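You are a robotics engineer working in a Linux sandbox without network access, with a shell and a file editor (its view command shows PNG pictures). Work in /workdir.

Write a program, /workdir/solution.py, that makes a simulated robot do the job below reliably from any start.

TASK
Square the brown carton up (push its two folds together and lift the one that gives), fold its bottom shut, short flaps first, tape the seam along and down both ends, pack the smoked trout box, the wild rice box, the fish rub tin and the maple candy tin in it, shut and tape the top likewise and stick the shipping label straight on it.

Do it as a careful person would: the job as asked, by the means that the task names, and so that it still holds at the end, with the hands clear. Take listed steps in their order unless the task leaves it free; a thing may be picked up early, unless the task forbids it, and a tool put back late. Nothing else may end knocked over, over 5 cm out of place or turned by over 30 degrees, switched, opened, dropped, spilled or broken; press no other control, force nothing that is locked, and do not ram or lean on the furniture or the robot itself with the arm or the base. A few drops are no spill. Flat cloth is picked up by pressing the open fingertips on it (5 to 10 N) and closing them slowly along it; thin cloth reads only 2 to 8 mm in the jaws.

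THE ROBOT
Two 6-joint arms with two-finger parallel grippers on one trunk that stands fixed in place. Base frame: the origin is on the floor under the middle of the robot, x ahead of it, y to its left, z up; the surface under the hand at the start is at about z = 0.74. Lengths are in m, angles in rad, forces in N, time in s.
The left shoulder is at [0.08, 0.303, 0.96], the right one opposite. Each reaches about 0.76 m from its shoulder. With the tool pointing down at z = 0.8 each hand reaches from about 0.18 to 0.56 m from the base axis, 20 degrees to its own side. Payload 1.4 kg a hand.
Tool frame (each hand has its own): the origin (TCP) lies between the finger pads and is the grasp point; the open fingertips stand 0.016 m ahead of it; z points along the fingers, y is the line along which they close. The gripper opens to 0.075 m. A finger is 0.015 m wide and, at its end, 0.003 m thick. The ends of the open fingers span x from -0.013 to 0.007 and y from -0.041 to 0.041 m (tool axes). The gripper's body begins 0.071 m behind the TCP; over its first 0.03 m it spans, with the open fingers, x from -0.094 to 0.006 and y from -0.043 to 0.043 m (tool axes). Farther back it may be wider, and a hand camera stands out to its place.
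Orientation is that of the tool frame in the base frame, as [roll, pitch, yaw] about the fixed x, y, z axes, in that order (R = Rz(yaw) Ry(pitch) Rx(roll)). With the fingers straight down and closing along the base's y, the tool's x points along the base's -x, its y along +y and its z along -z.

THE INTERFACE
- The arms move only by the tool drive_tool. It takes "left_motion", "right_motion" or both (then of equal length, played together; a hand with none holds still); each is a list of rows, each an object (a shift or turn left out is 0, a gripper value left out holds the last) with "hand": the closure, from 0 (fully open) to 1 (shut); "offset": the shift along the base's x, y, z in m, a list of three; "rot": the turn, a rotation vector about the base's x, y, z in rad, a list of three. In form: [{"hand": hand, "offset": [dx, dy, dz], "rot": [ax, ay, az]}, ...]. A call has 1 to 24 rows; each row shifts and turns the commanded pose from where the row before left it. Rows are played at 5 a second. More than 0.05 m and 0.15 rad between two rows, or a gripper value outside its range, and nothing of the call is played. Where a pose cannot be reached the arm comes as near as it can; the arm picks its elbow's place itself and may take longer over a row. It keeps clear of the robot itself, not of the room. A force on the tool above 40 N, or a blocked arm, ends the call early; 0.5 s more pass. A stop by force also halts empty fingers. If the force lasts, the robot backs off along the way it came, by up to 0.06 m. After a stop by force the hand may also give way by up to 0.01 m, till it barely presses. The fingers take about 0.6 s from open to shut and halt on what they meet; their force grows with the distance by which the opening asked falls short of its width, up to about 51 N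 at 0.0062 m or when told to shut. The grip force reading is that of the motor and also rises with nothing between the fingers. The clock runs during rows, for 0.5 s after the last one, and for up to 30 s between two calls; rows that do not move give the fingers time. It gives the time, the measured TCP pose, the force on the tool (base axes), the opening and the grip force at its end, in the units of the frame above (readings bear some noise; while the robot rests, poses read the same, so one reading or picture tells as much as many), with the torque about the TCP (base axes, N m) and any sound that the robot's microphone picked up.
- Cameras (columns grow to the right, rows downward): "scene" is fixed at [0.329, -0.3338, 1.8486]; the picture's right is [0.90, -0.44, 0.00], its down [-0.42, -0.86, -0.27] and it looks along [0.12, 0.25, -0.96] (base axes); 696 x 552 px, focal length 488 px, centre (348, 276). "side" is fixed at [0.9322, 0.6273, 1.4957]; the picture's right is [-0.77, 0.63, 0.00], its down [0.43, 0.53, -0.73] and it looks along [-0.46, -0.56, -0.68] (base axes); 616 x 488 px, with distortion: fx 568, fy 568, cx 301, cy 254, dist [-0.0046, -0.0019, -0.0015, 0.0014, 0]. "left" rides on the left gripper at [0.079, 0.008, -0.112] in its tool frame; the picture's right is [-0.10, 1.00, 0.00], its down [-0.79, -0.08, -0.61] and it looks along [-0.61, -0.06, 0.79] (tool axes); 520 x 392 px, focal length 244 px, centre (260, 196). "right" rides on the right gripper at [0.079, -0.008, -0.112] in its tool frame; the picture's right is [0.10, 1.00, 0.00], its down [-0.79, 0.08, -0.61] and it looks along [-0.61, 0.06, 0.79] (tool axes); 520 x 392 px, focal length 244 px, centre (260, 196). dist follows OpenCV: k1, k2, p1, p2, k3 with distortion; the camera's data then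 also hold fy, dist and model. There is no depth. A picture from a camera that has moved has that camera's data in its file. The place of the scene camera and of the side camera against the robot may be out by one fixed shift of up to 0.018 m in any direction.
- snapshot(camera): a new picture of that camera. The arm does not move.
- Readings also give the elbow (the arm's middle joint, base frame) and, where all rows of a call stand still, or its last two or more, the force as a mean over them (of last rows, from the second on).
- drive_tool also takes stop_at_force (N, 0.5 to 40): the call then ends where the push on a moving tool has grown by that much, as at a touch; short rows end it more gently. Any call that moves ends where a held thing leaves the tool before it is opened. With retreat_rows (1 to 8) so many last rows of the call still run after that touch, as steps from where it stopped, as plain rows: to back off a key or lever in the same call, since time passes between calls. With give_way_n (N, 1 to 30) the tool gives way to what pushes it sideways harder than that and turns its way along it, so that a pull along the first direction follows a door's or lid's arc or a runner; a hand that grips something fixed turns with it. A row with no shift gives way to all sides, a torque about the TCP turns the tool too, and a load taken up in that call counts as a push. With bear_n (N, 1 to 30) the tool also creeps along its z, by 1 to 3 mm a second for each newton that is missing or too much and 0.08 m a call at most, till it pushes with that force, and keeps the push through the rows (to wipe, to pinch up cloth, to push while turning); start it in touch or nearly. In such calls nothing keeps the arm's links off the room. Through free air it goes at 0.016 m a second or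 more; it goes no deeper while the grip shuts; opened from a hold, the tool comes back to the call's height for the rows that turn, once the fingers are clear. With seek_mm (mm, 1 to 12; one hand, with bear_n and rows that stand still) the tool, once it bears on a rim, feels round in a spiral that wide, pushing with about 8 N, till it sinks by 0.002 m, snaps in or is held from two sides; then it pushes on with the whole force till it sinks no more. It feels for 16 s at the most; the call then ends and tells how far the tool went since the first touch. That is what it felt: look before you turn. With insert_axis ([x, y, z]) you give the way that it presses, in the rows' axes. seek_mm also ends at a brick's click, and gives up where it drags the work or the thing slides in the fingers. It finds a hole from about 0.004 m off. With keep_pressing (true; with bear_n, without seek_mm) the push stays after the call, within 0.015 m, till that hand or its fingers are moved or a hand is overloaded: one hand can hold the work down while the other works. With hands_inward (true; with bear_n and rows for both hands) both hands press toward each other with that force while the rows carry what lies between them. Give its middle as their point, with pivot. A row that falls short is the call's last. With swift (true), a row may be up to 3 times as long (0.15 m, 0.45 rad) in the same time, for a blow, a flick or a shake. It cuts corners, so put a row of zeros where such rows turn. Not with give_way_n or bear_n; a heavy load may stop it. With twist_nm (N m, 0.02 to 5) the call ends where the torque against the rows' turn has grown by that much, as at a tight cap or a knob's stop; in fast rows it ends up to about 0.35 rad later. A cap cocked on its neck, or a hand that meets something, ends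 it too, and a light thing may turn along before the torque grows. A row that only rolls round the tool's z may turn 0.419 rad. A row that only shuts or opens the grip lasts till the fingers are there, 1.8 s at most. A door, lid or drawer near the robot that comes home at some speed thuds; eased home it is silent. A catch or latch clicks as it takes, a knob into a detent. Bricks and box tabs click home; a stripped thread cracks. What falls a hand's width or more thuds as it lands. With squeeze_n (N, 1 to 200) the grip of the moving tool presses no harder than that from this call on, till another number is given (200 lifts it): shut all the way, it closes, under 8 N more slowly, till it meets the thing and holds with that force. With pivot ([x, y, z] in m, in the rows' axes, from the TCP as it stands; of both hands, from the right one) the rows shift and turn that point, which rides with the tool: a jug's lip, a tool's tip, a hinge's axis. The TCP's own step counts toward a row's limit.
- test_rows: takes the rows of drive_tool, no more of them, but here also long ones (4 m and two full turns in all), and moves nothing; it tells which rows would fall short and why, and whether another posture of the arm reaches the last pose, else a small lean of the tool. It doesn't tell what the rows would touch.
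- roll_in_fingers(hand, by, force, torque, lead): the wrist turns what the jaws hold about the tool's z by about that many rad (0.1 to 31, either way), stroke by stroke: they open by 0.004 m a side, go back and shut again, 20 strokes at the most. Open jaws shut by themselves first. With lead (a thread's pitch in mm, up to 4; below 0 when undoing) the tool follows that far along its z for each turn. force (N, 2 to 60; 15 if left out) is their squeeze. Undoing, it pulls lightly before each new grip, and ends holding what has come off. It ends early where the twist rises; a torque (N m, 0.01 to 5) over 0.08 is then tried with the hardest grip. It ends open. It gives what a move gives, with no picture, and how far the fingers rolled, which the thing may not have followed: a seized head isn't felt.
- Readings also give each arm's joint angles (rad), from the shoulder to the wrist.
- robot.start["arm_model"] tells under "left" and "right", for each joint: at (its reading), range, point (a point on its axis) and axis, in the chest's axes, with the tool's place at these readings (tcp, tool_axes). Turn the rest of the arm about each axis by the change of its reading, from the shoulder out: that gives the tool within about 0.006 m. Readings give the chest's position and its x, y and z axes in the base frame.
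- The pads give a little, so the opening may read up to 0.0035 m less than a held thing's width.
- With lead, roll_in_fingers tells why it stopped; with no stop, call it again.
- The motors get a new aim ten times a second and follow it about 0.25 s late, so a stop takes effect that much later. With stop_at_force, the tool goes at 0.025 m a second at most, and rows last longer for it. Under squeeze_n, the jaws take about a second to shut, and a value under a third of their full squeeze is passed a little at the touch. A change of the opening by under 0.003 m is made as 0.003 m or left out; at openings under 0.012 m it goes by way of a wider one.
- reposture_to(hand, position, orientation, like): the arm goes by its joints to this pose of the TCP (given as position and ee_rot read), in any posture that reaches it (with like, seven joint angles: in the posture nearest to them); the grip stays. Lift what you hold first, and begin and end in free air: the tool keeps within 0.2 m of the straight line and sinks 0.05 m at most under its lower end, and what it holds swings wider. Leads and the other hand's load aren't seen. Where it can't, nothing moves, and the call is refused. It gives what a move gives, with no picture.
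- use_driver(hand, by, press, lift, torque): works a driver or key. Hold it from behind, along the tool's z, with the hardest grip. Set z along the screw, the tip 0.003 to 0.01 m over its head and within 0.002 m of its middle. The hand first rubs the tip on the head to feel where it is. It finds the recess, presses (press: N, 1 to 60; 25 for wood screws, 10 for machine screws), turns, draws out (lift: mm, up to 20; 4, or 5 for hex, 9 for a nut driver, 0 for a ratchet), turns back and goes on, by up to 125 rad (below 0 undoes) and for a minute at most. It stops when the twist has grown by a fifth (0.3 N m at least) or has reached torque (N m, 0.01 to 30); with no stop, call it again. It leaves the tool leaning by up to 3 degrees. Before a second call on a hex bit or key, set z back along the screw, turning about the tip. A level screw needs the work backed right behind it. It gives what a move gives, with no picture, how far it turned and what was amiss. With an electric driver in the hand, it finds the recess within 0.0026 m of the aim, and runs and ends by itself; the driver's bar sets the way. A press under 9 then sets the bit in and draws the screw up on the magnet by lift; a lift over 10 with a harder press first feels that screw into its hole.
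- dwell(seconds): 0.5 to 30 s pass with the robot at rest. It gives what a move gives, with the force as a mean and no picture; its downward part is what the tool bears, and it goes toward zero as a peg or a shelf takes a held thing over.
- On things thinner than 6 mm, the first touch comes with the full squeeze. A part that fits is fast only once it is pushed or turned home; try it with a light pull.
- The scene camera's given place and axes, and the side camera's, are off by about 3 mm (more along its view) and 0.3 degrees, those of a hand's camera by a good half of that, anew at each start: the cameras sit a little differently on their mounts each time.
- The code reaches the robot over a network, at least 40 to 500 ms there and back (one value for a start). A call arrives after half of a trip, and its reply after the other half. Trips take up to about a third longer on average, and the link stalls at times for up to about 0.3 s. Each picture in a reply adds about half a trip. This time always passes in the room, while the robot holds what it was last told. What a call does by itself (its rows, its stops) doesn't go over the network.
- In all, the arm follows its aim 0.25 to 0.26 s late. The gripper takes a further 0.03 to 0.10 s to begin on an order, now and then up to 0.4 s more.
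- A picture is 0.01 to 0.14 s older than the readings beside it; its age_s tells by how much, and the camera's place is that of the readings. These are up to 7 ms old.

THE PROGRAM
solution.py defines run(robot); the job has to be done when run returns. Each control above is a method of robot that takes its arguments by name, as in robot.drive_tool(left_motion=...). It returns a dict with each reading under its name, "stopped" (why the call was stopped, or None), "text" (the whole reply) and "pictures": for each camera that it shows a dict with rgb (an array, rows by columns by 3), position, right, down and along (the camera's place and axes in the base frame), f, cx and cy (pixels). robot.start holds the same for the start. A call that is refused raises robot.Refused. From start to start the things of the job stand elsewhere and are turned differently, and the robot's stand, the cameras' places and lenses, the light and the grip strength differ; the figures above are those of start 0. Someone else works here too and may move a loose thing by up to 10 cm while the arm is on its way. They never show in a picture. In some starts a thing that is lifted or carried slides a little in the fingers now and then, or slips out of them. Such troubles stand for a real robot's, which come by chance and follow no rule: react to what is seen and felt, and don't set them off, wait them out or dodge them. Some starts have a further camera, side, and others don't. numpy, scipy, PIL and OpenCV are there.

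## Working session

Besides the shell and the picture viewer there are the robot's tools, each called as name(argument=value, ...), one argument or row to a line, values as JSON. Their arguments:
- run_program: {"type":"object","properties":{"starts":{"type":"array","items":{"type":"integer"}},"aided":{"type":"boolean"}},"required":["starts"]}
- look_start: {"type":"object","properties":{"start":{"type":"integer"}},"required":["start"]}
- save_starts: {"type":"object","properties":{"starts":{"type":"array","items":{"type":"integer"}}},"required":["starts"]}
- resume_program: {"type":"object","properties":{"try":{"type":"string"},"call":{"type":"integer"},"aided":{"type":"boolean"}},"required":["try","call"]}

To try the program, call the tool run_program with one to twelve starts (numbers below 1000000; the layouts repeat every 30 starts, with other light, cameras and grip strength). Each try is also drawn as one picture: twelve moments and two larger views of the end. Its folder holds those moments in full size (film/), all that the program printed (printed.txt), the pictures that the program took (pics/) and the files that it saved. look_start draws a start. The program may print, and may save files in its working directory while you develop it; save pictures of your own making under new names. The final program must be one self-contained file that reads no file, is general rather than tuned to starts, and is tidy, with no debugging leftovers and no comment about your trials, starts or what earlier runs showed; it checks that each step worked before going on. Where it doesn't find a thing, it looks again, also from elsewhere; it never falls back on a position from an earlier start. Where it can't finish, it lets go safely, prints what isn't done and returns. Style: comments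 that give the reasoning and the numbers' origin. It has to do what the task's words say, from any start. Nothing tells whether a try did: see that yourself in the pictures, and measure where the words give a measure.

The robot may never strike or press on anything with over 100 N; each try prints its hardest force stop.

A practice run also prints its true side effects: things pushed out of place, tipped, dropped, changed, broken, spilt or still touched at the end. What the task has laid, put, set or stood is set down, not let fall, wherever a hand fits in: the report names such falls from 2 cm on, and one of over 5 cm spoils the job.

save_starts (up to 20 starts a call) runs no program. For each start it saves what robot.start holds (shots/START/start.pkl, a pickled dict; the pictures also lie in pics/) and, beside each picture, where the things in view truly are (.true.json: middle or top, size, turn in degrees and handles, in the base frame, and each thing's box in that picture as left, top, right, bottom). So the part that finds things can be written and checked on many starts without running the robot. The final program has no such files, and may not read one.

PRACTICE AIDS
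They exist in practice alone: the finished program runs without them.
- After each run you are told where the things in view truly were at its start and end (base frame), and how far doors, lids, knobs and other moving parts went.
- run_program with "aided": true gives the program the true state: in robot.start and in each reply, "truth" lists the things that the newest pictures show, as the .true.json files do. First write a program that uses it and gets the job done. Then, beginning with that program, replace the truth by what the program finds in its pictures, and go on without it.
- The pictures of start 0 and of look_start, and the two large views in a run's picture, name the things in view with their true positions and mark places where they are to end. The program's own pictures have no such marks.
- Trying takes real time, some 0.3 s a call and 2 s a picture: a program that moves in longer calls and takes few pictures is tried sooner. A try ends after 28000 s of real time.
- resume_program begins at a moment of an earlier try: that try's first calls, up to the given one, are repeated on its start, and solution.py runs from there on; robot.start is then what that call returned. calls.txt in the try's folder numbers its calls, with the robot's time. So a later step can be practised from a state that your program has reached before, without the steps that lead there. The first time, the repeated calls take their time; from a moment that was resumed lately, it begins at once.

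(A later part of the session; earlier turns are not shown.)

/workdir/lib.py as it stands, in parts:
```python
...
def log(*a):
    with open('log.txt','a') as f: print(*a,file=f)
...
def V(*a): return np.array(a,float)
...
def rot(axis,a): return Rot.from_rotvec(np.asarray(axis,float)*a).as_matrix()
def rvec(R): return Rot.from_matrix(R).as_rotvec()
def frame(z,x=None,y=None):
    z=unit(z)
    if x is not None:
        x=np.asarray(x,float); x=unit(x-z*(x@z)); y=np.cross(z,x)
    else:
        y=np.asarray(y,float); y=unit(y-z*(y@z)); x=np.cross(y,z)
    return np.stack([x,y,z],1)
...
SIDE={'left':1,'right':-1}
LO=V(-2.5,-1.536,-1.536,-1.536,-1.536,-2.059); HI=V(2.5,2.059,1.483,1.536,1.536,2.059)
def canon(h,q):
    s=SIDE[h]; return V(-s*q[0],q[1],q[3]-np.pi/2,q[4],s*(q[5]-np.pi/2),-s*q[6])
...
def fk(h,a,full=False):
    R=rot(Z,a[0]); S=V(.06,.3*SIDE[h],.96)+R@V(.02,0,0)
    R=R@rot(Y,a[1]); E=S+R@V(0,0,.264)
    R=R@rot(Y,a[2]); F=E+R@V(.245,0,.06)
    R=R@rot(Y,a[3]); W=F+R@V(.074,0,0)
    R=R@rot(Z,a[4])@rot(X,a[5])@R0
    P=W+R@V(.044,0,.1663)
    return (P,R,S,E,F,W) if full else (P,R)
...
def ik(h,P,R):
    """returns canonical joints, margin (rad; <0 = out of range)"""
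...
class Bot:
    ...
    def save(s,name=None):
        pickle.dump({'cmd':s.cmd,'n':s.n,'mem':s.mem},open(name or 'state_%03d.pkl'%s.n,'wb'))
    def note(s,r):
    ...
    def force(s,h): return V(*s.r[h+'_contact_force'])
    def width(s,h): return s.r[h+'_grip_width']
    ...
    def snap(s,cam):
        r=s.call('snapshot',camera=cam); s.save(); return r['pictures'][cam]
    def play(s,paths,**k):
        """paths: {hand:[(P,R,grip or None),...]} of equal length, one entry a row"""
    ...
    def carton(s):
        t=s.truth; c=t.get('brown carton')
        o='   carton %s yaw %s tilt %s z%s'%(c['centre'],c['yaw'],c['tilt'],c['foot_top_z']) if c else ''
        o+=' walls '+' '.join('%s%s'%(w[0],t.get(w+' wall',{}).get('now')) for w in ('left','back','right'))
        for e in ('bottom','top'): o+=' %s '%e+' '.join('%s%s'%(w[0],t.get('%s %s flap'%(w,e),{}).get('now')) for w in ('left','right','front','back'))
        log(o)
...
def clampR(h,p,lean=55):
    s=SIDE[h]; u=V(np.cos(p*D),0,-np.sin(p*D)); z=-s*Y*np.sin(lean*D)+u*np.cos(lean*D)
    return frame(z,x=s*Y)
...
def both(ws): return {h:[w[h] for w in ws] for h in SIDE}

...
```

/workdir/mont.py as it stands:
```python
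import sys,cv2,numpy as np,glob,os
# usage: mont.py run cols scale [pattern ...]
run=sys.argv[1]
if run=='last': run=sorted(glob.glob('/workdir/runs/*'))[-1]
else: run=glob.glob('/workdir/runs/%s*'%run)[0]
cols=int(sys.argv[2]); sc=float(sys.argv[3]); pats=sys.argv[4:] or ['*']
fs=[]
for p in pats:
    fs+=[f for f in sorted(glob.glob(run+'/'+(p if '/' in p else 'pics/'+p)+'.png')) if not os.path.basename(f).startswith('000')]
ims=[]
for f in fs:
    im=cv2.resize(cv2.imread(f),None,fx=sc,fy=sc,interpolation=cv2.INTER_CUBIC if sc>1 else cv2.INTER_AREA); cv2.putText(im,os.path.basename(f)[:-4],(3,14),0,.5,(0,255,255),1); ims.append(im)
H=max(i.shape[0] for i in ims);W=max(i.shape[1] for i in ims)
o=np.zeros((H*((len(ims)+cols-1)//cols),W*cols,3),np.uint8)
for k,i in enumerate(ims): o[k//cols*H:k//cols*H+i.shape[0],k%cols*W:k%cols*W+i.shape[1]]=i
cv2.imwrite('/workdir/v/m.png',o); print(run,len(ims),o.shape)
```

run_program(
  starts=[0,14],
  aided=true,
)

```text
start 0: the program ran to its end; ended at 74 s after 42 calls; force stops 0; side effects: none; picture: runs/015_start0/film.png
truly, at the start (base frame, m): brown carton middle [0.484, 0.089, 0.742], turned -100.0 degrees; smoked trout box middle [0.32, 0.256, 0.754], turned 103.0 degrees; brown carton inside top [0.441, 0.097, 0.823], turned -100.0 degrees; wild rice box middle [0.38, 0.427, 0.758], turned 137.0 degrees; fish rub tin middle [0.491, 0.428, 0.759], turned 173.0 degrees; maple candy tin middle [0.535, 0.306, 0.759], turned -6.0 degrees; shipping label middle [0.385, -0.496, 0.815], turned -65.0 degrees; brown carton back bottom flap middle [0.366, -0.052, 0.751], turned to 0.0 degrees (shut 90.0, open 0.0); brown carton back wall middle [0.456, -0.068, 0.751], turned to 178.0 degrees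 (shut 90.0, open 0.0); brown carton front bottom flap middle [0.395, 0.105, 0.742], turned to 0.0 degrees (shut 90.0, open 0.0); brown carton left bottom flap middle [0.404, 0.134, 0.748], turned to 0.0 degrees (shut 90.0, open 0.0); brown carton left wall middle [0.49, 0.119, 0.748], turned to 2.0 degrees (shut 90.0, open 0.0); brown carton back top flap middle [0.546, -0.084, 0.751], turned to 0.0 degrees (shut 90.0, open 0.0); brown carton front top flap middle [0.574, 0.073, 0.742], turned to 0.0 degrees (shut 90.0, open 0.0); brown carton left top flap middle [0.576, 0.104, 0.748], turned to 0.0 degrees (shut 90.0, open 0.0); blue tape gun middle [0.51, -0.295, 0.769], turned -8.0 degrees
truly, at the end (base frame, m): brown carton middle [0.484, 0.089, 0.742], turned -100.0 degrees; smoked trout box middle [0.32, 0.256, 0.754], turned 103.0 degrees; brown carton inside top [0.441, 0.097, 0.823], turned -100.0 degrees; wild rice box middle [0.38, 0.427, 0.758], turned 137.0 degrees; fish rub tin middle [0.491, 0.428, 0.759], turned 173.0 degrees; maple candy tin middle [0.535, 0.306, 0.759], turned -6.0 degrees; shipping label middle [0.385, -0.496, 0.815], turned -65.0 degrees; blue tape gun middle [0.51, -0.295, 0.769], turned -8.0 degrees; label feeder middle [0.409, -0.485, 0.777], turned -65.0 degrees; brown carton right wall middle [0.451, -0.098, 0.745], turned to 2.0 degrees (shut 90.0, open 0.0); brown carton right top flap middle [0.537, -0.113, 0.745], turned to -0.0 degrees (shut 90.0, open 0.0); brown carton back wall middle [0.456, -0.068, 0.751], turned to 178.0 degrees (shut 90.0, open 0.0); brown carton back top flap middle [0.546, -0.084, 0.751], turned to 0.0 degrees (shut 90.0, open 0.0); brown carton left bottom flap middle [0.404, 0.134, 0.748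], turned to 0.0 degrees (shut 90.0, open 0.0); brown carton left wall middle [0.49, 0.119, 0.748], turned to 2.0 degrees (shut 90.0, open 0.0); brown carton back bottom flap middle [0.366, -0.052, 0.751], turned to 0.0 degrees (shut 90.0, open 0.0)
truly, parts that move: brown carton back bottom flap turns from 90 (shut) to 0 (open) degrees: 0 at the start, 0 to 0 on the way, 0 at the end; brown carton back wall turns from 90 (shut) to 0 (open) degrees: 178 at the start, 178 to 178 on the way, 178 at the end; brown carton front bottom flap turns from 90 (shut) to 0 (open) degrees: 0 at the start, 0 to 0 on the way, 0 at the end; brown carton left bottom flap turns from 90 (shut) to 0 (open) degrees: 0 at the start, 0 to 0 on the way, 0 at the end; brown carton left wall turns from 90 (shut) to 0 (open) degrees: 2 at the start, 2 to 2 on the way, 2 at the end; brown carton back top flap turns from 90 (shut) to 0 (open) degrees: 0 at the start, 0 to 0 on the way, 0 at the end; brown carton front top flap turns from 90 (shut) to 0 (open) degrees: 0 at the start, 0 to 0 on the way, 0 at the end; brown carton left top flap turns from 90 (shut) to 0 (open) degrees: 0 at the start, 0 to 0 on the way, 0 at the end

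start 14: the program ran to its end; ended at 62 s after 42 calls; force stops 0; side effects: none; picture: runs/015_start14/film.png
truly, at the start (base frame, m): brown carton middle [0.477, 0.002, 0.742], turned -85.0 degrees; smoked trout box middle [0.508, 0.178, 0.754], turned -6.0 degrees; brown carton inside top [0.433, -0.002, 0.823], turned -85.0 degrees; wild rice box middle [0.527, 0.309, 0.758], turned -112.0 degrees; fish rub tin middle [0.711, 0.177, 0.759], turned -95.0 degrees; maple candy tin middle [0.694, 0.022, 0.759], turned 142.0 degrees; shipping label middle [0.649, -0.559, 0.815], turned -86.0 degrees; brown carton back bottom flap middle [0.401, -0.165, 0.751], turned to 0.0 degrees (shut 90.0, open 0.0); brown carton front bottom flap middle [0.386, -0.006, 0.742], turned to 0.0 degrees (shut 90.0, open 0.0); brown carton left bottom flap middle [0.387, 0.024, 0.748], turned to 0.0 degrees (shut 90.0, open 0.0); brown carton back wall middle [0.492, -0.157, 0.751], turned to 178.0 degrees (shut 90.0, open 0.0); brown carton left wall middle [0.474, 0.032, 0.748], turned to 2.0 degrees (shut 90.0, open 0.0); brown carton back top flap middle [0.583, -0.148, 0.751], turned to 0.0 degrees (shut 90.0, open 0.0); brown carton front top flap middle [0.568, 0.011, 0.742], turned to 0.0 degrees (shut 90.0, open 0.0); brown carton left top flap middle [0.561, 0.041, 0.748], turned to 0.0 degrees (shut 90.0, open 0.0); blue tape gun middle [0.554, -0.342, 0.769], turned -1.0 degrees
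truly, at the end (base frame, m): brown carton middle [0.477, 0.002, 0.742], turned -85.0 degrees; smoked trout box middle [0.508, 0.178, 0.754], turned -6.0 degrees; brown carton inside top [0.433, -0.002, 0.823], turned -85.0 degrees; wild rice box middle [0.527, 0.309, 0.758], turned -112.0 degrees; fish rub tin middle [0.711, 0.177, 0.759], turned -95.0 degrees; maple candy tin middle [0.694, 0.022, 0.759], turned 142.0 degrees; shipping label middle [0.649, -0.559, 0.815], turned -86.0 degrees; blue tape gun middle [0.554, -0.342, 0.769], turned -1.0 degrees; brown carton right wall middle [0.495, -0.187, 0.745], turned to 2.0 degrees (shut 90.0, open 0.0); brown carton back bottom flap middle [0.401, -0.165, 0.751], turned to 0.0 degrees (shut 90.0, open 0.0); brown carton back wall middle [0.492, -0.157, 0.751], turned to 178.0 degrees (shut 90.0, open 0.0); brown carton right top flap middle [0.582, -0.178, 0.745], turned to -0.0 degrees (shut 90.0, open 0.0); brown carton back top flap middle [0.583, -0.148, 0.751], turned to 0.0 degrees (shut 90.0, open 0.0); brown carton front bottom flap middle [0.386, -0.006, 0.742], turned to 0.0 degrees (shut 90.0, open 0.0); label feeder middle [0.675, -0.557, 0.777], turned -86.0 degrees; brown carton left wall middle [0.474, 0.032, 0.748], turned to 2.0 degrees (shut 90.0, open 0.0)
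truly, parts that move: brown carton back bottom flap turns from 90 (shut) to 0 (open) degrees: 0 at the start, 0 to 0 on the way, 0 at the end; brown carton front bottom flap turns from 90 (shut) to 0 (open) degrees: 0 at the start, 0 to 0 on the way, 0 at the end; brown carton left bottom flap turns from 90 (shut) to 0 (open) degrees: 0 at the start, 0 to 0 on the way, 0 at the end; brown carton back wall turns from 90 (shut) to 0 (open) degrees: 178 at the start, 178 to 178 on the way, 178 at the end; brown carton left wall turns from 90 (shut) to 0 (open) degrees: 2 at the start, 2 to 2 on the way, 2 at the end; brown carton back top flap turns from 90 (shut) to 0 (open) degrees: 0 at the start, 0 to 0 on the way, 0 at the end; brown carton front top flap turns from 90 (shut) to 0 (open) degrees: 0 at the start, 0 to 0 on the way, 0 at the end; brown carton left top flap turns from 90 (shut) to 0 (open) degrees: 0 at the start, 0 to 0 on the way, 0 at the end
```

```bash
cd /workdir; cat >> lib.py <<'E'
def jac(h,a):
    P,R=fk(h,a); J=np.zeros((6,6))
    for i in range(6):
        p,r=fk(h,a+1e-5*np.eye(6)[i]); J[:,i]=np.r_[p-P,rvec(r@R.T)]/1e-5
    return J
E
python3 - <<'E'
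from lib import *
import glob
import matplotlib; matplotlib.use('Agg'); import matplotlib.pyplot as plt
fig,ax=plt.subplots(2,6,figsize=(20,7))
for d in sorted(glob.glob('runs/*'))[-2:]:
  T=pickle.load(open(d+'/trace.pkl','rb'))
  for h in SIDE:
    dq=[];tau=[];mv=[];prev=None
    for t in T:
        cmd,q,F,M,pose=t[h]; a=canon(h,q); ac=ik(h,*cmd)[0]
        dq.append(ac-a); tau.append(-jac(h,a).T@np.r_[F,M]); mv.append(a-prev if prev is not None else a*0); prev=a
    dq,tau,mv=map(np.array,(dq,tau,mv))
    print(d,h,'K',[round(np.polyfit(dq[:,i],tau[:,i],1)[0],1) for i in range(6)],'tau0',[round(np.polyfit(dq[:,i],tau[:,i],1)[1],2) for i in range(6)])
    for i in range(6):
        ax[0,i].plot(dq[:,i],tau[:,i],'.'); ax[1,i].plot(np.clip(mv[:,i],-.1,.1),dq[:,i],'.')
plt.tight_layout(); plt.savefig('v/a.png',dpi=80)
E
```

```text
Traceback (most recent call last):
  File "<stdin>", line 3, in <module>
ModuleNotFoundError: No module named 'matplotlib'
```

```bash
cd /workdir; cat > ident.py <<'E'
from lib import *
import glob,sys
for d in sorted(glob.glob('runs/015*')):
  T=pickle.load(open(d+'/trace.pkl','rb'))
  for h in SIDE:
    dq=[];tau=[];mv=[];prev=None
    for t in T:
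        cmd,q,F,M,pose=t[h]; a=ik(h,*pose)[0]; ac=ik(h,*cmd)[0]
        dq.append(ac-a); tau.append(-jac(h,a).T@np.r_[F,M]); mv.append(a-prev if prev is not None else a*0); prev=a
    dq,tau,mv=map(np.array,(dq,tau,mv))
    print(d,h,'K',[round(np.polyfit(dq[:,i],tau[:,i],1)[0],1) for i in range(6)],'tau0',[round(np.polyfit(dq[:,i],tau[:,i],1)[1],2) for i in range(6)])
    for nm,sel in (('big+',lambda m:m>.08),('small+',lambda m:(m>.004)&(m<.08)),('small-',lambda m:(m<-.004)&(m>-.08)),('big-',lambda m:m<-.08)):
        print('  %7s'%nm,' '.join('%6.1f~%4.1f'%(1000*dq[sel(mv[:,i]),i].mean(),1000*dq[sel(mv[:,i]),i].std()) for i in range(6)))
E
python3 ident.py 2>/dev/null; ls -l --time-style=full-iso runs/015*/ | grep -E 'state_001|trace'
```

```text
runs/015_start0 left K [np.float64(43.8), np.float64(3.7), np.float64(65.3), np.float64(-9.0), np.float64(3.4), np.float64(3.5)] tau0 [np.float64(-0.01), np.float64(-0.05), np.float64(-0.06), np.float64(0.01), np.float64(-0.02), np.float64(0.0)]
     big+    5.1~ 1.4   11.8~ 3.3    9.5~ 4.4    3.7~ 5.4    9.4~ 4.1    4.4~ 2.0
   small+    4.2~ 3.3    8.2~ 2.6    4.9~ 3.0    2.8~ 6.3    9.4~ 3.9    5.5~ 2.7
   small-   -3.9~ 1.9   -7.5~ 5.3   -7.5~ 5.8   -8.8~ 5.8  -10.7~ 3.8   -6.9~ 3.9
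     big-   -4.2~ 3.0  -10.2~ 4.5   -9.4~ 5.7  -11.4~ 6.4  -10.5~ 2.1   -7.7~ 1.4
runs/015_start0 right K [np.float64(55.6), np.float64(-19.1), np.float64(71.1), np.float64(-12.0), np.float64(1.9), np.float64(5.5)] tau0 [np.float64(-0.06), np.float64(0.01), np.float64(0.07), np.float64(-0.09), np.float64(-0.01), np.float64(-0.04)]
     big+    5.7~ 2.3   15.6~ 6.4    2.7~12.6    6.8~ 5.1    5.8~ 2.0    9.6~ 4.0
   small+    7.0~ 2.2   10.1~ 4.0    4.3~ 7.7    6.0~ 4.5    5.1~ 4.6   11.2~ 2.8
   small-   -3.1~ 2.2   -2.0~ 6.5   -8.8~ 4.3   -4.6~ 4.3   -9.6~ 3.0   -2.2~ 2.9
     big-   -1.6~ 3.2   -0.7~ 9.0  -14.6~ 8.4   -3.6~10.1  -10.8~ 4.2   -4.6~ 3.0
runs/015_start14 left K [np.float64(31.7), np.float64(2.5), np.float64(84.1), np.float64(-32.2), np.float64(1.3), np.float64(4.9)] tau0 [np.float64(0.1), np.float64(-0.06), np.float64(0.16), np.float64(0.07), np.float64(-0.0), np.float64(0.02)]
     big+    4.8~ 3.7   16.6~ 2.5    3.8~ 3.0   12.9~ 4.6   12.5~ 2.0    8.8~ 2.8
   small+    2.0~ 3.5    8.6~ 1.9    3.9~ 3.2    4.9~ 7.0    9.9~ 2.6    5.1~ 3.4
   small-   -4.8~ 1.9  -10.1~ 3.9   -5.9~ 4.0   -7.0~ 5.4   -7.6~ 3.4  -10.0~ 3.4
     big-   -5.8~ 1.0   -5.1~ 6.4  -17.8~ 4.2  -10.0~ 2.1   -9.6~ 2.5  -11.8~ 1.8
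runs/015_start14 right K [np.float64(69.7), np.float64(-19.1), np.float64(75.8), np.float64(-10.0), np.float64(2.0), np.float64(5.0)] tau0 [np.float64(-0.06), np.float64(-0.03), np.float64(-0.22), np.float64(-0.16), np.float64(-0.03), np.float64(-0.04)]
     big+    5.9~ 1.7   12.2~ 4.5    8.0~ 9.4   11.3~ 3.5    9.4~ 4.0    9.5~ 2.8
   small+    5.1~ 2.9    8.5~ 6.1    7.7~ 7.7    5.3~ 4.9    7.5~ 3.3    8.4~ 2.9
   small-   -3.5~ 1.4   -5.9~ 6.7   -7.6~ 4.1   -8.8~ 3.8   -9.3~ 2.8   -3.9~ 2.7
     big-   -2.6~ 4.5   -2.6~ 7.1  -14.0~ 5.0   -9.6~10.2  -12.3~ 3.5   -5.4~ 2.5
-rw-r--r-- 1 agent agent     481 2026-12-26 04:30:19.969344966 +0000 state_001.pkl
-rw-r--r-- 1 agent agent   38437 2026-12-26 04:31:21.517971669 +0000 trace.pkl
-rw-r--r-- 1 agent agent     481 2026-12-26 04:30:23.364158039 +0000 state_001.pkl
-rw-r--r-- 1 agent agent   38437 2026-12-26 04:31:15.891311188 +0000 trace.pkl
```

```bash
cd /workdir; python3 - <<'E'
s=open('lib.py').read()
s=s.replace("{'cmd':s.cmd,'n':s.n,'mem':s.mem}","{'cmd':s.cmd,'n':s.n,'mem':s.mem,'truth':s.truth,'r':{k:v for k,v in s.r.items() if k.startswith(('left','right','time'))}}")
open('lib.py','w').write(s)
from lib import *
def an(h,f,P,r,F,com):
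    cmd=pickle.load(open(f,'rb'))['cmd'][h]; R=rot(V(*r),D)@cmd[1]; P=V(*P)
    a=ik(h,P,R)[0]; dq=ik(h,*cmd)[0]-a
    F=V(*F); tau=-jac(h,a).T@np.r_[F,np.cross(R@V(*com),F)]
    print(dq*1000,tau,tau/dq)
an('right','runs/011_start0/state_021.pkl',(.574,-.322,.938),(2,8,0),(0,0,-4),(.08,0,0))
an('right','runs/011_start0/state_019.pkl',(.45,-.261,.828),(1,4,0),(0,0,-4),(.08,0,0))
an('right','runs/011_start0/state_004.pkl',(.427,-.303,.806),(0,4,0),(0,0,-4),(-.08,0,0))
an('right','runs/014_start0/state_025.pkl',(.454,-.089,1.009),(-2,3,1),(0,0,-4),(.08,0,0))
an('right','runs/014_start0/state_026.pkl',(.454,-.088,.958),(-1,2,1),(0,0,-4),(.08,0,0))
an('right','runs/013_start0/state_026.pkl',(.551,-.059,.969),(1,2,1),(0,0,-4),(.08,0,0))
an('right','runs/014_start0/state_028.pkl',(.461,-.084,.944),(-1,-4,1),(0,0,10),(.2,0.04,0))
an('left','runs/014_start0/state_025.pkl',(.542,.169,.758),(-1,-3,0),(-7,2,10),(0,0,0.016))
E
```

```text
[ -2.9856 -48.2912  -7.4442 -83.8704   0.424  -36.6357] [ 0.     -1.9374 -1.5237 -0.8941 -0.0434 -0.3023] [  -0.       40.1199  204.6803   10.6608 -102.3127    8.2517]
[  3.7044 -38.8488 -19.0322  -7.1124 -30.9669   4.1617] [-0.     -1.5033 -0.9029  0.0094 -0.4739  0.0223] [-0.     38.6964 47.4393 -1.3218 15.304   5.3563]
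[ -0.0954 -34.0499 -42.1487   6.4017   1.5075  -0.148 ] [ 0.     -1.7049 -0.9834 -0.0756 -0.0179  0.0014] [ -0.      50.0712  23.3315 -11.8113 -11.8854  -9.4437]
[  3.7082 -12.755  -23.2065 -47.9521 -21.7915 -27.195 ] [ 0.     -1.4524 -1.213  -0.424  -0.0575 -0.266 ] [  0.     113.8694  52.2682   8.8412   2.6388   9.7811]
[  1.6354  -2.0678 -14.1128 -41.7095 -19.4943 -25.5666] [-0.     -1.4606 -1.0555 -0.434  -0.0397 -0.2577] [ -0.     706.3736  74.7897  10.4049   2.0385  10.0786]
[  1.8687 -11.5986  -9.9323 -37.0864 -20.3818 -56.6808] [ 0.     -1.8671 -1.2464 -0.4665 -0.0411 -0.3142] [  0.     160.9786 125.4904  12.5794   2.0175   5.5438]
[  1.4482  42.5569  11.7681  76.8187 -23.0604 115.5808] [-0.      3.6063  2.1817  0.9838 -0.2632  0.8845] [ -0.      84.7417 185.394   12.8069  11.4138   7.6525]
[-4.0448 56.878   2.4238 -4.6976 13.5895  2.0419] [ 0.0001  3.2398 -0.003  -0.9638  0.9911  0.1742] [ -0.0185  56.9614  -1.2456 205.1725  72.9335  85.3192]
```

```bash
cd /workdir
cat > core.py <<'E'
from lib import *
KP=V(80,80,80,10,10,10); FR=V(.0045,.009,.008,.008,.009,.007)
class Hand:
    def __init__(s,name,pose):
        s.name=name; s.P,s.R=pose; s.sent=pose; s.push=np.zeros(3); s.at=V(0,0,.012); s.carry=(0,np.zeros(3)); s.lash=np.zeros(6); s.trim=np.zeros(6)
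        s.q=ik(name,*pose)[0]
    def aim(s,P,R,push):
        q,m=ik(s.name,P,R); s.worst=min(s.worst,m)
        s.lash=np.clip(s.lash+(q-s.q)/.002,-1,1); s.q=q; s.P,s.R,s.push=P,R,push
        w,com=s.carry
        W=np.r_[push+w*Z,np.cross(R@s.at,push)+np.cross(R@com,w*Z)]
        c=q+jac(s.name,q).T@W/KP+FR*s.lash+s.trim
        return fk(s.name,np.clip(c,LO+.005,HI-.005))
class Rig(Bot):
    def __init__(s,robot,state=None):
        Bot.__init__(s,robot,state)
        if 'hands' in s.mem: s.h=s.mem['hands']
        else:
            s.h=s.mem['hands']={h:Hand(h,s.pose(h)) for h in SIDE}
            for h in SIDE: s.h[h].sent=s.cmd[h]
        if state:
            s.truth={**pickle.load(open(state,'rb')).get('truth',{}),**s.truth}
    def move(s,left=None,right=None,step=.03,turn=.11,hold=0,**k):
        """waypoints (P,R,grip,push)"""
        W={h:(w if isinstance(w,list) else [w]) for h,w in (('left',left),('right',right)) if w is not None}
        paths={h:[] for h in W}
        for h in W: s.h[h].worst=9
        for i in range(max(map(len,W.values()))):
            nxt={};n=1
            for h,w in W.items():
                H=s.h[h]; e=tuple(w[i] if i<len(w) and w[i] is not None else ())+(None,)*4
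                P=H.P if e[0] is None else np.asarray(e[0],float); R=H.R if e[1] is None else e[1]; F=H.push if e[3] is None else np.asarray(e[3],float)
                nxt[h]=(H.P,H.R,H.push,P,R,F,e[2])
                n=max(n,int(np.ceil(max(np.linalg.norm(P-H.P)/step,np.linalg.norm(rvec(R@H.R.T))/turn,np.linalg.norm(F-H.push)/2)-1e-6)))
            for h,(P0,R0_,F0,P,R,F,g) in nxt.items():
                w=rvec(R@R0_.T)
                paths[h]+=[s.h[h].aim(P0+(P-P0)*j/n,rot(w,j/n)@R0_,F0+(F-F0)*j/n)+(g,) for j in range(1,n+1)]
        for h in W:
            if s.h[h].worst<0: log('  !! ik',h,s.h[h].worst)
            paths[h]+=paths[h][-1:]*hold
        # split rows that the compensation made too long
        out={h:[] for h in W}; cur={h:s.cmd[h] for h in W}
        for i in range(len(paths[h])):
            n=max(1,*[int(np.ceil(max(np.linalg.norm(paths[h][i][0]-cur[h][0])/.049,np.linalg.norm(rvec(paths[h][i][1]@cur[h][1].T))/.148))) for h in W])
            for h in W:
                P,R,g=paths[h][i]; P0,Q=cur[h]; w=rvec(R@Q.T)
                out[h]+=[(P0+(P-P0)*j/n,rot(w,j/n)@Q,g) for j in range(1,n+1)]; cur[h]=(P,R)
        r=s.play(out,**k)
        if r:
            for h in W: s.here(h)
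            s.save()
        return r
    def here(s,h):
        H=s.h[h]; H.P,H.R=s.pose(h); H.q=ik(h,H.P,H.R)[0]; H.push=np.zeros(3)
    def settle(s,*hands,n=2,tol=.002):
        for i in range(n):
            w={}
            for h in hands:
                H=s.h[h]; P,R=s.pose(h)
                if np.linalg.norm(P-H.P)<tol and np.linalg.norm(rvec(R@H.R.T))<.015: continue
                e=H.q-ik(h,P,R)[0]; big=abs(e)>.002
                H.lash=np.where(big,np.sign(e),H.lash); H.trim+=np.where(big,.8*e,0); w[h]=[()]
            if not w: return
            s.move(**w)
    def show(s,tag='',hands=('left','right')):
        o='[%d t=%.0f] %s'%(s.n,s.r['time'],tag)
        for h in hands:
            P,R=s.pose(h); H=s.h[h]; o+=' | %s %s e%s r%s F%s w%.4f'%(h[0],P.round(3),((P-H.P)*1000).round().astype(int),(rvec(R@H.R.T)/D).round().astype(int),s.force(h).round().astype(int),s.width(h))
        log(o)
def tipat(p,R,tip=(-.003,0,.016)): return p-R@V(*tip)
E
python3 - <<'E'
from core import *
for lam in (55,60,65):
  for x in (.38,.42,.47):
    for cy in (-.08,0,.08):
        o=[]
        for z in (.83,.87,.92):
            ok=[p for p in range(-20,150,2) if ik('left',tipat(V(x,cy+.112,z),clampR('left',p,lam),(-.013,0,.016)),clampR('left',p,lam))[1]>.03]
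            o.append((ok[0],ok[-1]) if ok else None)
        print(lam,x,cy,o)
E
```

```text
55 0.38 -0.08 [(30, 146), (24, 144), (14, 138)]
55 0.38 0 [(32, 136), (24, 132), (14, 126)]
55 0.38 0.08 [(24, 126), (20, 120), (12, 112)]
55 0.42 -0.08 [(26, 138), (18, 136), (10, 130)]
55 0.42 0 [(26, 130), (20, 126), (12, 120)]
55 0.42 0.08 [(22, 120), (16, 114), (10, 108)]
55 0.47 -0.08 [(18, 126), (12, 124), (4, 120)]
55 0.47 0 [(20, 120), (14, 118), (6, 112)]
55 0.47 0.08 [(16, 112), (12, 108), (6, 102)]
60 0.38 -0.08 [(32, 148), (24, 148), (14, 144)]
60 0.38 0 [(32, 140), (24, 134), (14, 128)]
60 0.38 0.08 [(22, 126), (16, 120), (10, 112)]
60 0.42 -0.08 [(26, 144), (20, 140), (10, 136)]
60 0.42 0 [(26, 132), (20, 128), (12, 122)]
60 0.42 0.08 [(18, 120), (14, 114), (8, 106)]
60 0.47 -0.08 [(18, 132), (12, 130), (4, 124)]
60 0.47 0 [(18, 122), (14, 120), (6, 114)]
60 0.47 0.08 [(14, 112), (10, 106), (4, 100)]
65 0.38 -0.08 [(34, 148), (26, 148), (14, 148)]
65 0.38 0 [(32, 142), (24, 138), (14, 130)]
65 0.38 0.08 [(18, 126), (14, 120), (8, 110)]
65 0.42 -0.08 [(28, 148), (20, 148), (10, 142)]
65 0.42 0 [(26, 134), (20, 130), (10, 124)]
65 0.42 0.08 [(16, 118), (12, 114), (6, 104)]
65 0.47 -0.08 [(18, 138), (12, 136), (4, 132)]
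65 0.47 0 [(18, 124), (12, 122), (6, 116)]
65 0.47 0.08 [(12, 110), (8, 106), (4, 98)]
```

```bash
cd /workdir; cat > solution.py <<'E'
import sys; sys.path.insert(0,'/workdir')
from core import *
def grip(c,a,gap,N,lam=62):
    RA=clampR('left',28+a,lam); RB=frame(rot(Y,a*.45*D)@V(.45,.75,-.5),x=-X)
    return dict(left=(tipat(c+Y*(.112+gap),RA,(-.013,0,.016)),RA,0,-Y*N),right=(tipat(c-Y*(.112+gap),RB),RB,1,Y*N))
def run(robot):
    b=Rig(robot,'/workdir/runs/007_start17/state_038.pkl'); b.n=39
    b.snap('side'); b.show(); b.carton()
    c=V(.484,-.036,.825)
    b.move(**both([grip(c+Z*.12,0,.04,0),grip(c,0,.025,0)])); b.show(); b.settle('left','right'); b.show(); b.carton()
    b.move(**both([grip(c,0,0,0),grip(c,0,0,6)]),step=.01); b.show(); b.snap('side'); b.carton()
    for x,z,a in ((.48,.86,0),(.47,.91,30),(.45,.92,60),(.44,.90,90)):
        c=V(x,-.03,z); b.move(**both([grip(c,a,0,6)]),step=.015,turn=.08); b.show(); b.snap('side'); b.carton()
    c=V(.44,-.03,.868); b.move(**both([grip(c,a,0,6)]),step=.01); b.show(); b.carton()
    b.move(**both([grip(c,a,0,0),grip(c,a,.03,0),grip(c+Z*.1,a-30,.06,0)]),step=.015); b.show(); b.snap('side'); b.carton()
E
```

```text
(no output)
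```

resume_program(
  try="007_start17",
  call=39,
  aided=true,
)

```text
start 17: the program ran to its end; ended at 81 s after 16 calls; force stops 0; side effects: none; picture: runs/016_start17/film.png
truly, at the start (base frame, m): brown carton middle [0.48, 0.0, 0.742], turned -90.0 degrees; smoked trout box middle [0.364, 0.272, 0.754], turned -78.0 degrees; brown carton inside top [0.435, 0.0, 0.823], turned -90.0 degrees; wild rice box middle [0.477, 0.293, 0.758], turned 51.0 degrees; fish rub tin middle [0.635, 0.278, 0.759], turned 116.0 degrees; maple candy tin middle [0.61, 0.19, 0.759], turned 130.0 degrees; shipping label middle [0.485, -0.53, 0.815], turned -90.0 degrees; brown carton back bottom flap middle [0.389, -0.16, 0.751], turned to 0.0 degrees (shut 90.0, open 0.0); brown carton right bottom flap middle [0.393, -0.19, 0.745], turned to -0.0 degrees (shut 90.0, open 0.0); brown carton front bottom flap middle [0.389, 0.0, 0.742], turned to 0.0 degrees (shut 90.0, open 0.0); brown carton left bottom flap middle [0.393, 0.03, 0.748], turned to 0.0 degrees (shut 90.0, open 0.0); brown carton back wall middle [0.48, -0.16, 0.751], turned to 178.0 degrees (shut 90.0, open 0.0); brown carton right wall middle [0.48, -0.19, 0.745], turned to 2.0 degrees (shut 90.0, open 0.0); brown carton left wall middle [0.48, 0.03, 0.748], turned to 2.0 degrees (shut 90.0, open 0.0); brown carton back top flap middle [0.571, -0.16, 0.751], turned to 0.0 degrees (shut 90.0, open 0.0); brown carton right top flap middle [0.568, -0.19, 0.745], turned to -0.0 degrees (shut 90.0, open 0.0)
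truly, at the end (base frame, m): brown carton middle [0.432, 0.122, 0.742], turned -76.0 degrees; smoked trout box middle [0.36, 0.283, 0.754], turned -77.0 degrees; brown carton inside top [0.388, 0.112, 0.823], turned -76.0 degrees; wild rice box middle [0.476, 0.298, 0.758], turned 48.0 degrees; fish rub tin middle [0.635, 0.278, 0.759], turned 116.0 degrees; maple candy tin middle [0.614, 0.205, 0.759], turned 135.0 degrees; shipping label middle [0.485, -0.53, 0.815], turned -90.0 degrees; brown carton left wall middle [0.416, 0.185, 0.81], turned to 54.2 degrees (shut 90.0, open 0.0); brown carton back wall middle [0.454, 0.032, 0.875], turned to 125.8 degrees (shut 90.0, open 0.0); brown carton left top flap middle [0.501, 0.205, 0.809], turned to 1.1 degrees (shut 90.0, open 0.0); brown carton back top flap middle [0.542, 0.053, 0.875], turned to 0.1 degrees (shut 90.0, open 0.0); brown carton left bottom flap middle [0.331, 0.165, 0.81], turned to -0.0 degrees (shut 90.0, open 0.0); brown carton back bottom flap middle [0.365, 0.01, 0.875], turned to 0.1 degrees (shut 90.0, open 0.0); brown carton right bottom flap middle [0.384, -0.052, 0.807], turned to -0.0 degrees (shut 90.0, open 0.0); brown carton front top flap middle [0.52, 0.144, 0.742], turned to 0.7 degrees (shut 90.0, open 0.0); brown carton front bottom flap middle [0.343, 0.101, 0.742], turned to 1.0 degrees (shut 90.0, open 0.0)
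truly, parts that move: brown carton back bottom flap turns from 90 (shut) to 0 (open) degrees: 0 at the start, 0 to 0.1 on the way, 0.1 at the end; brown carton right bottom flap turns from 90 (shut) to 0 (open) degrees: -0 at the start, -0 to -0 on the way, -0 at the end; brown carton front bottom flap turns from 90 (shut) to 0 (open) degrees: 0 at the start, 0 to 1 on the way, 1 at the end; brown carton left bottom flap turns from 90 (shut) to 0 (open) degrees: 0 at the start, 0 to 0 on the way, -0 at the end; brown carton back wall turns from 90 (shut) to 0 (open) degrees: 178 at the start, 88.9 to 178 on the way, 125.8 at the end; brown carton right wall turns from 90 (shut) to 0 (open) degrees: 2 at the start, 2 to 91.1 on the way, 55 at the end; brown carton left wall turns from 90 (shut) to 0 (open) degrees: 2 at the start, 2 to 91.1 on the way, 54.2 at the end; brown carton back top flap turns from 90 (shut) to 0 (open) degrees: 0 at the start, 0 to 0.1 on the way, 0.1 at the end
```

```bash
cd /workdir; ./last; python3 mont.py last 4 0.7
```

```text
/workdir/runs/016_start17
[40 t=59]  | l [0.293 0.36  0.958] e[0 0 0] r[0 0 0] F[ 0  0 -1] w0.0000 | r [ 0.397 -0.257  0.961] e[0 0 0] r[0 0 0] F[3 0 1] w0.0000
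   carton [0.484, -0.021, 0.742] yaw -91.0 tilt 0 z[0.74, 0.743] walls lNone b100.6 r79.4 bottom l-0.0 r-0.0 f0.3 b0.0 top lNone r-0.0 fNone b0.0
[42 t=66]  | l [0.488 0.122 0.824] e[0 1 1] r[0 0 0] F[-1  1  2] w0.0750 | r [ 0.474 -0.184  0.832] e[-1 -1  0] r[0 0 0] F[ 0 -1  3] w0.0000
[42 t=66]  | l [0.488 0.122 0.824] e[0 1 1] r[0 0 0] F[-1  1  2] w0.0750 | r [ 0.474 -0.184  0.832] e[-1 -1  0] r[0 0 0] F[ 0 -1  3] w0.0000
   carton [0.484, -0.021, 0.742] yaw -91.0 tilt 0 z[0.74, 0.743] walls l79.4 b100.6 r79.4 bottom l-0.0 r-0.0 f0.3 b0.0 top l1.3 r-0.0 fNone b0.0
[43 t=68]  | l [0.487 0.095 0.824] e[ 0 -1  1] r[0 0 0] F[-1  7  0] w0.0750 | r [ 0.472 -0.159  0.832] e[-2  0 -1] r[0 0 0] F[-2 -7  0] w0.0000
   carton [0.489, -0.034, 0.742] yaw -89.0 tilt 0 z[0.74, 0.744] walls l91.1 b88.9 r91.1 bottom l-0.0 r-0.0 f0.3 b0.0 top l1.3 r-0.0 fNone b0.0
[45 t=70]  | l [0.479 0.102 0.85 ] e[-4 -1 -8] r[0 1 0] F[ 2  4 -3] w0.0750 | r [ 0.465 -0.153  0.861] e[-5  0 -6] r[0 1 0] F[ 3 -6 -3] w0.0000
   carton [0.478, -0.027, 0.768] yaw -89.0 tilt 2 z[0.763, 0.773] walls l89.6 b90.4 r89.6 bottom l-0.0 r-0.0 f0.3 b0.0 top l1.3 r-0.0 fNone b0.0
[47 t=72]  | l [0.464 0.088 0.912] e[ -8 -15   6] r[-2  0 -4] F[-1  1 -2] w0.0750 | r [ 0.455 -0.142  0.917] e[-7 11 -1] r[1 1 2] F[-1 -1 -3] w0.0000
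   carton [0.459, -0.007, 0.78] yaw -85.0 tilt 20 z[0.74, 0.82] walls l59.7 b120.3 r59.7 bottom l-0.0 r-0.0 f0.3 b0.0 top l1.3 r-0.0 f1.1 b0.0
[49 t=74]  | l [0.445 0.085 0.926] e[ -5 -17  10] r[-4 -1 -3] F[ 0  0 -1] w0.0750 | r [ 0.437 -0.139  0.936] e[-7 15  6] r[3 1 2] F[-3  0  0] w0.0000
   carton [0.441, 0.001, 0.742] yaw -86.0 tilt 0 z[0.74, 0.743] walls l80.8 b99.2 r80.8 bottom l-0.0 r-0.0 f0.3 b0.1 top l1.3 r-0.0 f1.1 b0.1
[51 t=77]  | l [0.445 0.078 0.923] e[  7 -24  27] r[-8 -4 -1] F[ 0 -1  3] w0.0750 | r [ 0.431 -0.136  0.921] e[-6 18 10] r[4 0 1] F[0 0 0] w0.0000
   carton [0.441, 0.001, 0.742] yaw -86.0 tilt 0 z[0.74, 0.743] walls l70.7 b109.3 r70.7 bottom l-0.0 r-0.0 f0.3 b0.1 top l1.3 r-0.0 f1.1 b0.1
[53 t=78]  | l [0.445 0.07  0.902] e[  7 -32  37] r[-11  -4  -1] F[ 0 -1  4] w0.0748 | r [ 0.432 -0.134  0.896] e[-4 20 18] r[5 0 1] F[0 0 0] w0.0000
   carton [0.439, 0.03, 0.742] yaw -85.0 tilt 0 z[0.74, 0.743] walls l55.0 b125.0 r55.0 bottom l-0.0 r-0.0 f0.3 b0.1 top l1.3 r-0.0 f1.0 b0.1
[54 t=81]  | l [0.44  0.163 0.962] e[ 0  1 -2] r[0 0 0] F[4 1 1] w0.0750 | r [ 0.433 -0.213  0.974] e[-2  0 -4] r[0 1 0] F[ 2  0 -1] w0.0000
   carton [0.432, 0.122, 0.742] yaw -76.0 tilt 0 z[0.74, 0.743] walls l54.2 b125.8 r55.0 bottom l-0.0 r-0.0 f1.0 b0.1 top l1.1 r-0.0 f0.7 b0.1
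/workdir/runs/016_start17 7 (684, 1724, 3)
```

View /workdir/v/m.png

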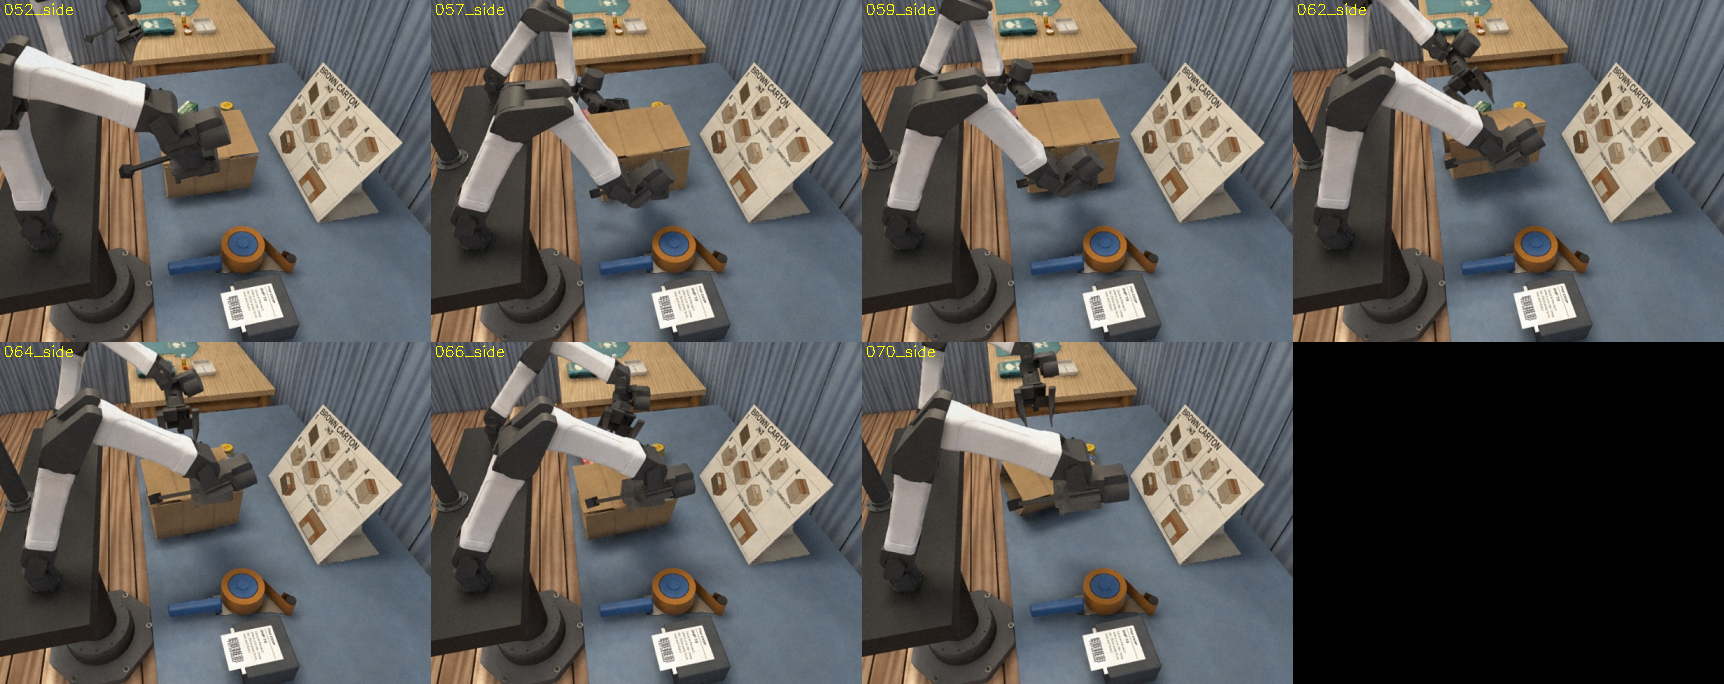

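```bash
cd /workdir; cat > solution.py <<'E'
import sys; sys.path.insert(0,'/workdir')
from core import *
def grip(c,a,gap,N,lam=62):
    RA=clampR('left',28+a,lam); RB=frame(rot(Y,a*.45*D)@V(.45,.75,-.5),x=-X)
    return dict(left=(tipat(c+Y*(.112+gap),RA,(-.013,0,.016)),RA,0,-Y*N),right=(tipat(c-Y*(.112+gap),RB),RB,1,Y*N))
def rel(b):
    t=b.truth; l,r=V(*t['left wall']['centre']),V(*t['right wall']['centre'])
    P,R=b.pose('left'); A=P+R@V(-.013,0,.016); P,R=b.pose('right'); B=P+R@V(-.003,0,.016)
    log('      A-lw',((A-l)*1000).round(),'B-rw',((B-r)*1000).round(),'axis',t['right wall']['axis'],'wall',t['right wall']['now'])
def run(robot):
    b=Rig(robot,'/workdir/runs/007_start17/state_038.pkl'); b.n=39
    b.snap('side'); b.snap('scene')
    c=V(.484,-.036,.825); N=9
    b.move(**both([grip(c+Z*.12,0,.04,0),grip(c,0,.025,0)])); b.settle('left','right'); b.snap('left')
    b.move(**both([grip(c,0,0,0),grip(c,0,0,N)]),step=.01); b.show(); rel(b)
    for x,z,a in ((.48,.86,0),(.478,.875,8),(.476,.89,16),(.47,.91,30),(.46,.915,45),(.45,.92,60),(.44,.90,90)):
        c=V(x,-.036,z); b.move(**both([grip(c,a,0,N)]),step=.015,turn=.08); b.show(); rel(b)
    b.snap('side')
    c=V(.44,-.036,.868); b.move(**both([grip(c,a,0,N)]),step=.01); b.show(); rel(b)
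    b.move(**both([grip(c,a,0,0),grip(c,a,.03,0),grip(c+Z*.1,a-30,.06,0)]),step=.015); b.show(); b.snap('side'); b.carton()
E
```

```text
(no output)
```

resume_program(
  try="007_start17",
  call=39,
  aided=true,
)

```text
start 17: the program ran to its end; ended at 85 s after 17 calls; force stops 0; side effects: none; picture: runs/017_start17/film.png
truly, at the start (base frame, m): brown carton middle [0.48, 0.0, 0.742], turned -90.0 degrees; smoked trout box middle [0.364, 0.272, 0.754], turned -78.0 degrees; brown carton inside top [0.435, 0.0, 0.823], turned -90.0 degrees; wild rice box middle [0.477, 0.293, 0.758], turned 51.0 degrees; fish rub tin middle [0.635, 0.278, 0.759], turned 116.0 degrees; maple candy tin middle [0.61, 0.19, 0.759], turned 130.0 degrees; shipping label middle [0.485, -0.53, 0.815], turned -90.0 degrees; brown carton back bottom flap middle [0.389, -0.16, 0.751], turned to 0.0 degrees (shut 90.0, open 0.0); brown carton right bottom flap middle [0.393, -0.19, 0.745], turned to -0.0 degrees (shut 90.0, open 0.0); brown carton front bottom flap middle [0.389, 0.0, 0.742], turned to 0.0 degrees (shut 90.0, open 0.0); brown carton left bottom flap middle [0.393, 0.03, 0.748], turned to 0.0 degrees (shut 90.0, open 0.0); brown carton back wall middle [0.48, -0.16, 0.751], turned to 178.0 degrees (shut 90.0, open 0.0); brown carton right wall middle [0.48, -0.19, 0.745], turned to 2.0 degrees (shut 90.0, open 0.0); brown carton left wall middle [0.48, 0.03, 0.748], turned to 2.0 degrees (shut 90.0, open 0.0); brown carton back top flap middle [0.571, -0.16, 0.751], turned to 0.0 degrees (shut 90.0, open 0.0); brown carton right top flap middle [0.568, -0.19, 0.745], turned to -0.0 degrees (shut 90.0, open 0.0)
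truly, at the end (base frame, m): brown carton middle [0.441, 0.122, 0.742], turned -80.0 degrees; smoked trout box middle [0.361, 0.282, 0.754], turned -80.0 degrees; brown carton inside top [0.397, 0.114, 0.823], turned -80.0 degrees; wild rice box middle [0.477, 0.294, 0.758], turned 50.0 degrees; fish rub tin middle [0.635, 0.278, 0.759], turned 116.0 degrees; maple candy tin middle [0.614, 0.205, 0.759], turned 135.0 degrees; shipping label middle [0.485, -0.53, 0.815], turned -90.0 degrees; brown carton left wall middle [0.429, 0.185, 0.81], turned to 54.1 degrees (shut 90.0, open 0.0); brown carton back wall middle [0.458, 0.03, 0.875], turned to 125.9 degrees (shut 90.0, open 0.0); brown carton left top flap middle [0.516, 0.2, 0.809], turned to 1.1 degrees (shut 90.0, open 0.0); brown carton back top flap middle [0.548, 0.046, 0.875], turned to 0.1 degrees (shut 90.0, open 0.0); brown carton left bottom flap middle [0.343, 0.169, 0.81], turned to 0.0 degrees (shut 90.0, open 0.0); brown carton back bottom flap middle [0.368, 0.013, 0.875], turned to 0.1 degrees (shut 90.0, open 0.0); brown carton front top flap middle [0.531, 0.138, 0.742], turned to 0.7 degrees (shut 90.0, open 0.0); brown carton right bottom flap middle [0.384, -0.05, 0.807], turned to -0.0 degrees (shut 90.0, open 0.0); brown carton front bottom flap middle [0.351, 0.105, 0.742], turned to 0.9 degrees (shut 90.0, open 0.0)
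truly, parts that move: brown carton back bottom flap turns from 90 (shut) to 0 (open) degrees: 0 at the start, 0 to 0.1 on the way, 0.1 at the end; brown carton right bottom flap turns from 90 (shut) to 0 (open) degrees: -0 at the start, -0 to -0 on the way, -0 at the end; brown carton front bottom flap turns from 90 (shut) to 0 (open) degrees: 0 at the start, 0 to 0.9 on the way, 0.9 at the end; brown carton left bottom flap turns from 90 (shut) to 0 (open) degrees: 0 at the start, 0 to 0 on the way, 0 at the end; brown carton back wall turns from 90 (shut) to 0 (open) degrees: 178 at the start, 88.6 to 178 on the way, 125.9 at the end; brown carton right wall turns from 90 (shut) to 0 (open) degrees: 2 at the start, 2 to 91.4 on the way, 44.3 at the end; brown carton left wall turns from 90 (shut) to 0 (open) degrees: 2 at the start, 2 to 91.4 on the way, 54.1 at the end; brown carton back top flap turns from 90 (shut) to 0 (open) degrees: 0 at the start, 0 to 0.1 on the way, 0.1 at the end
```

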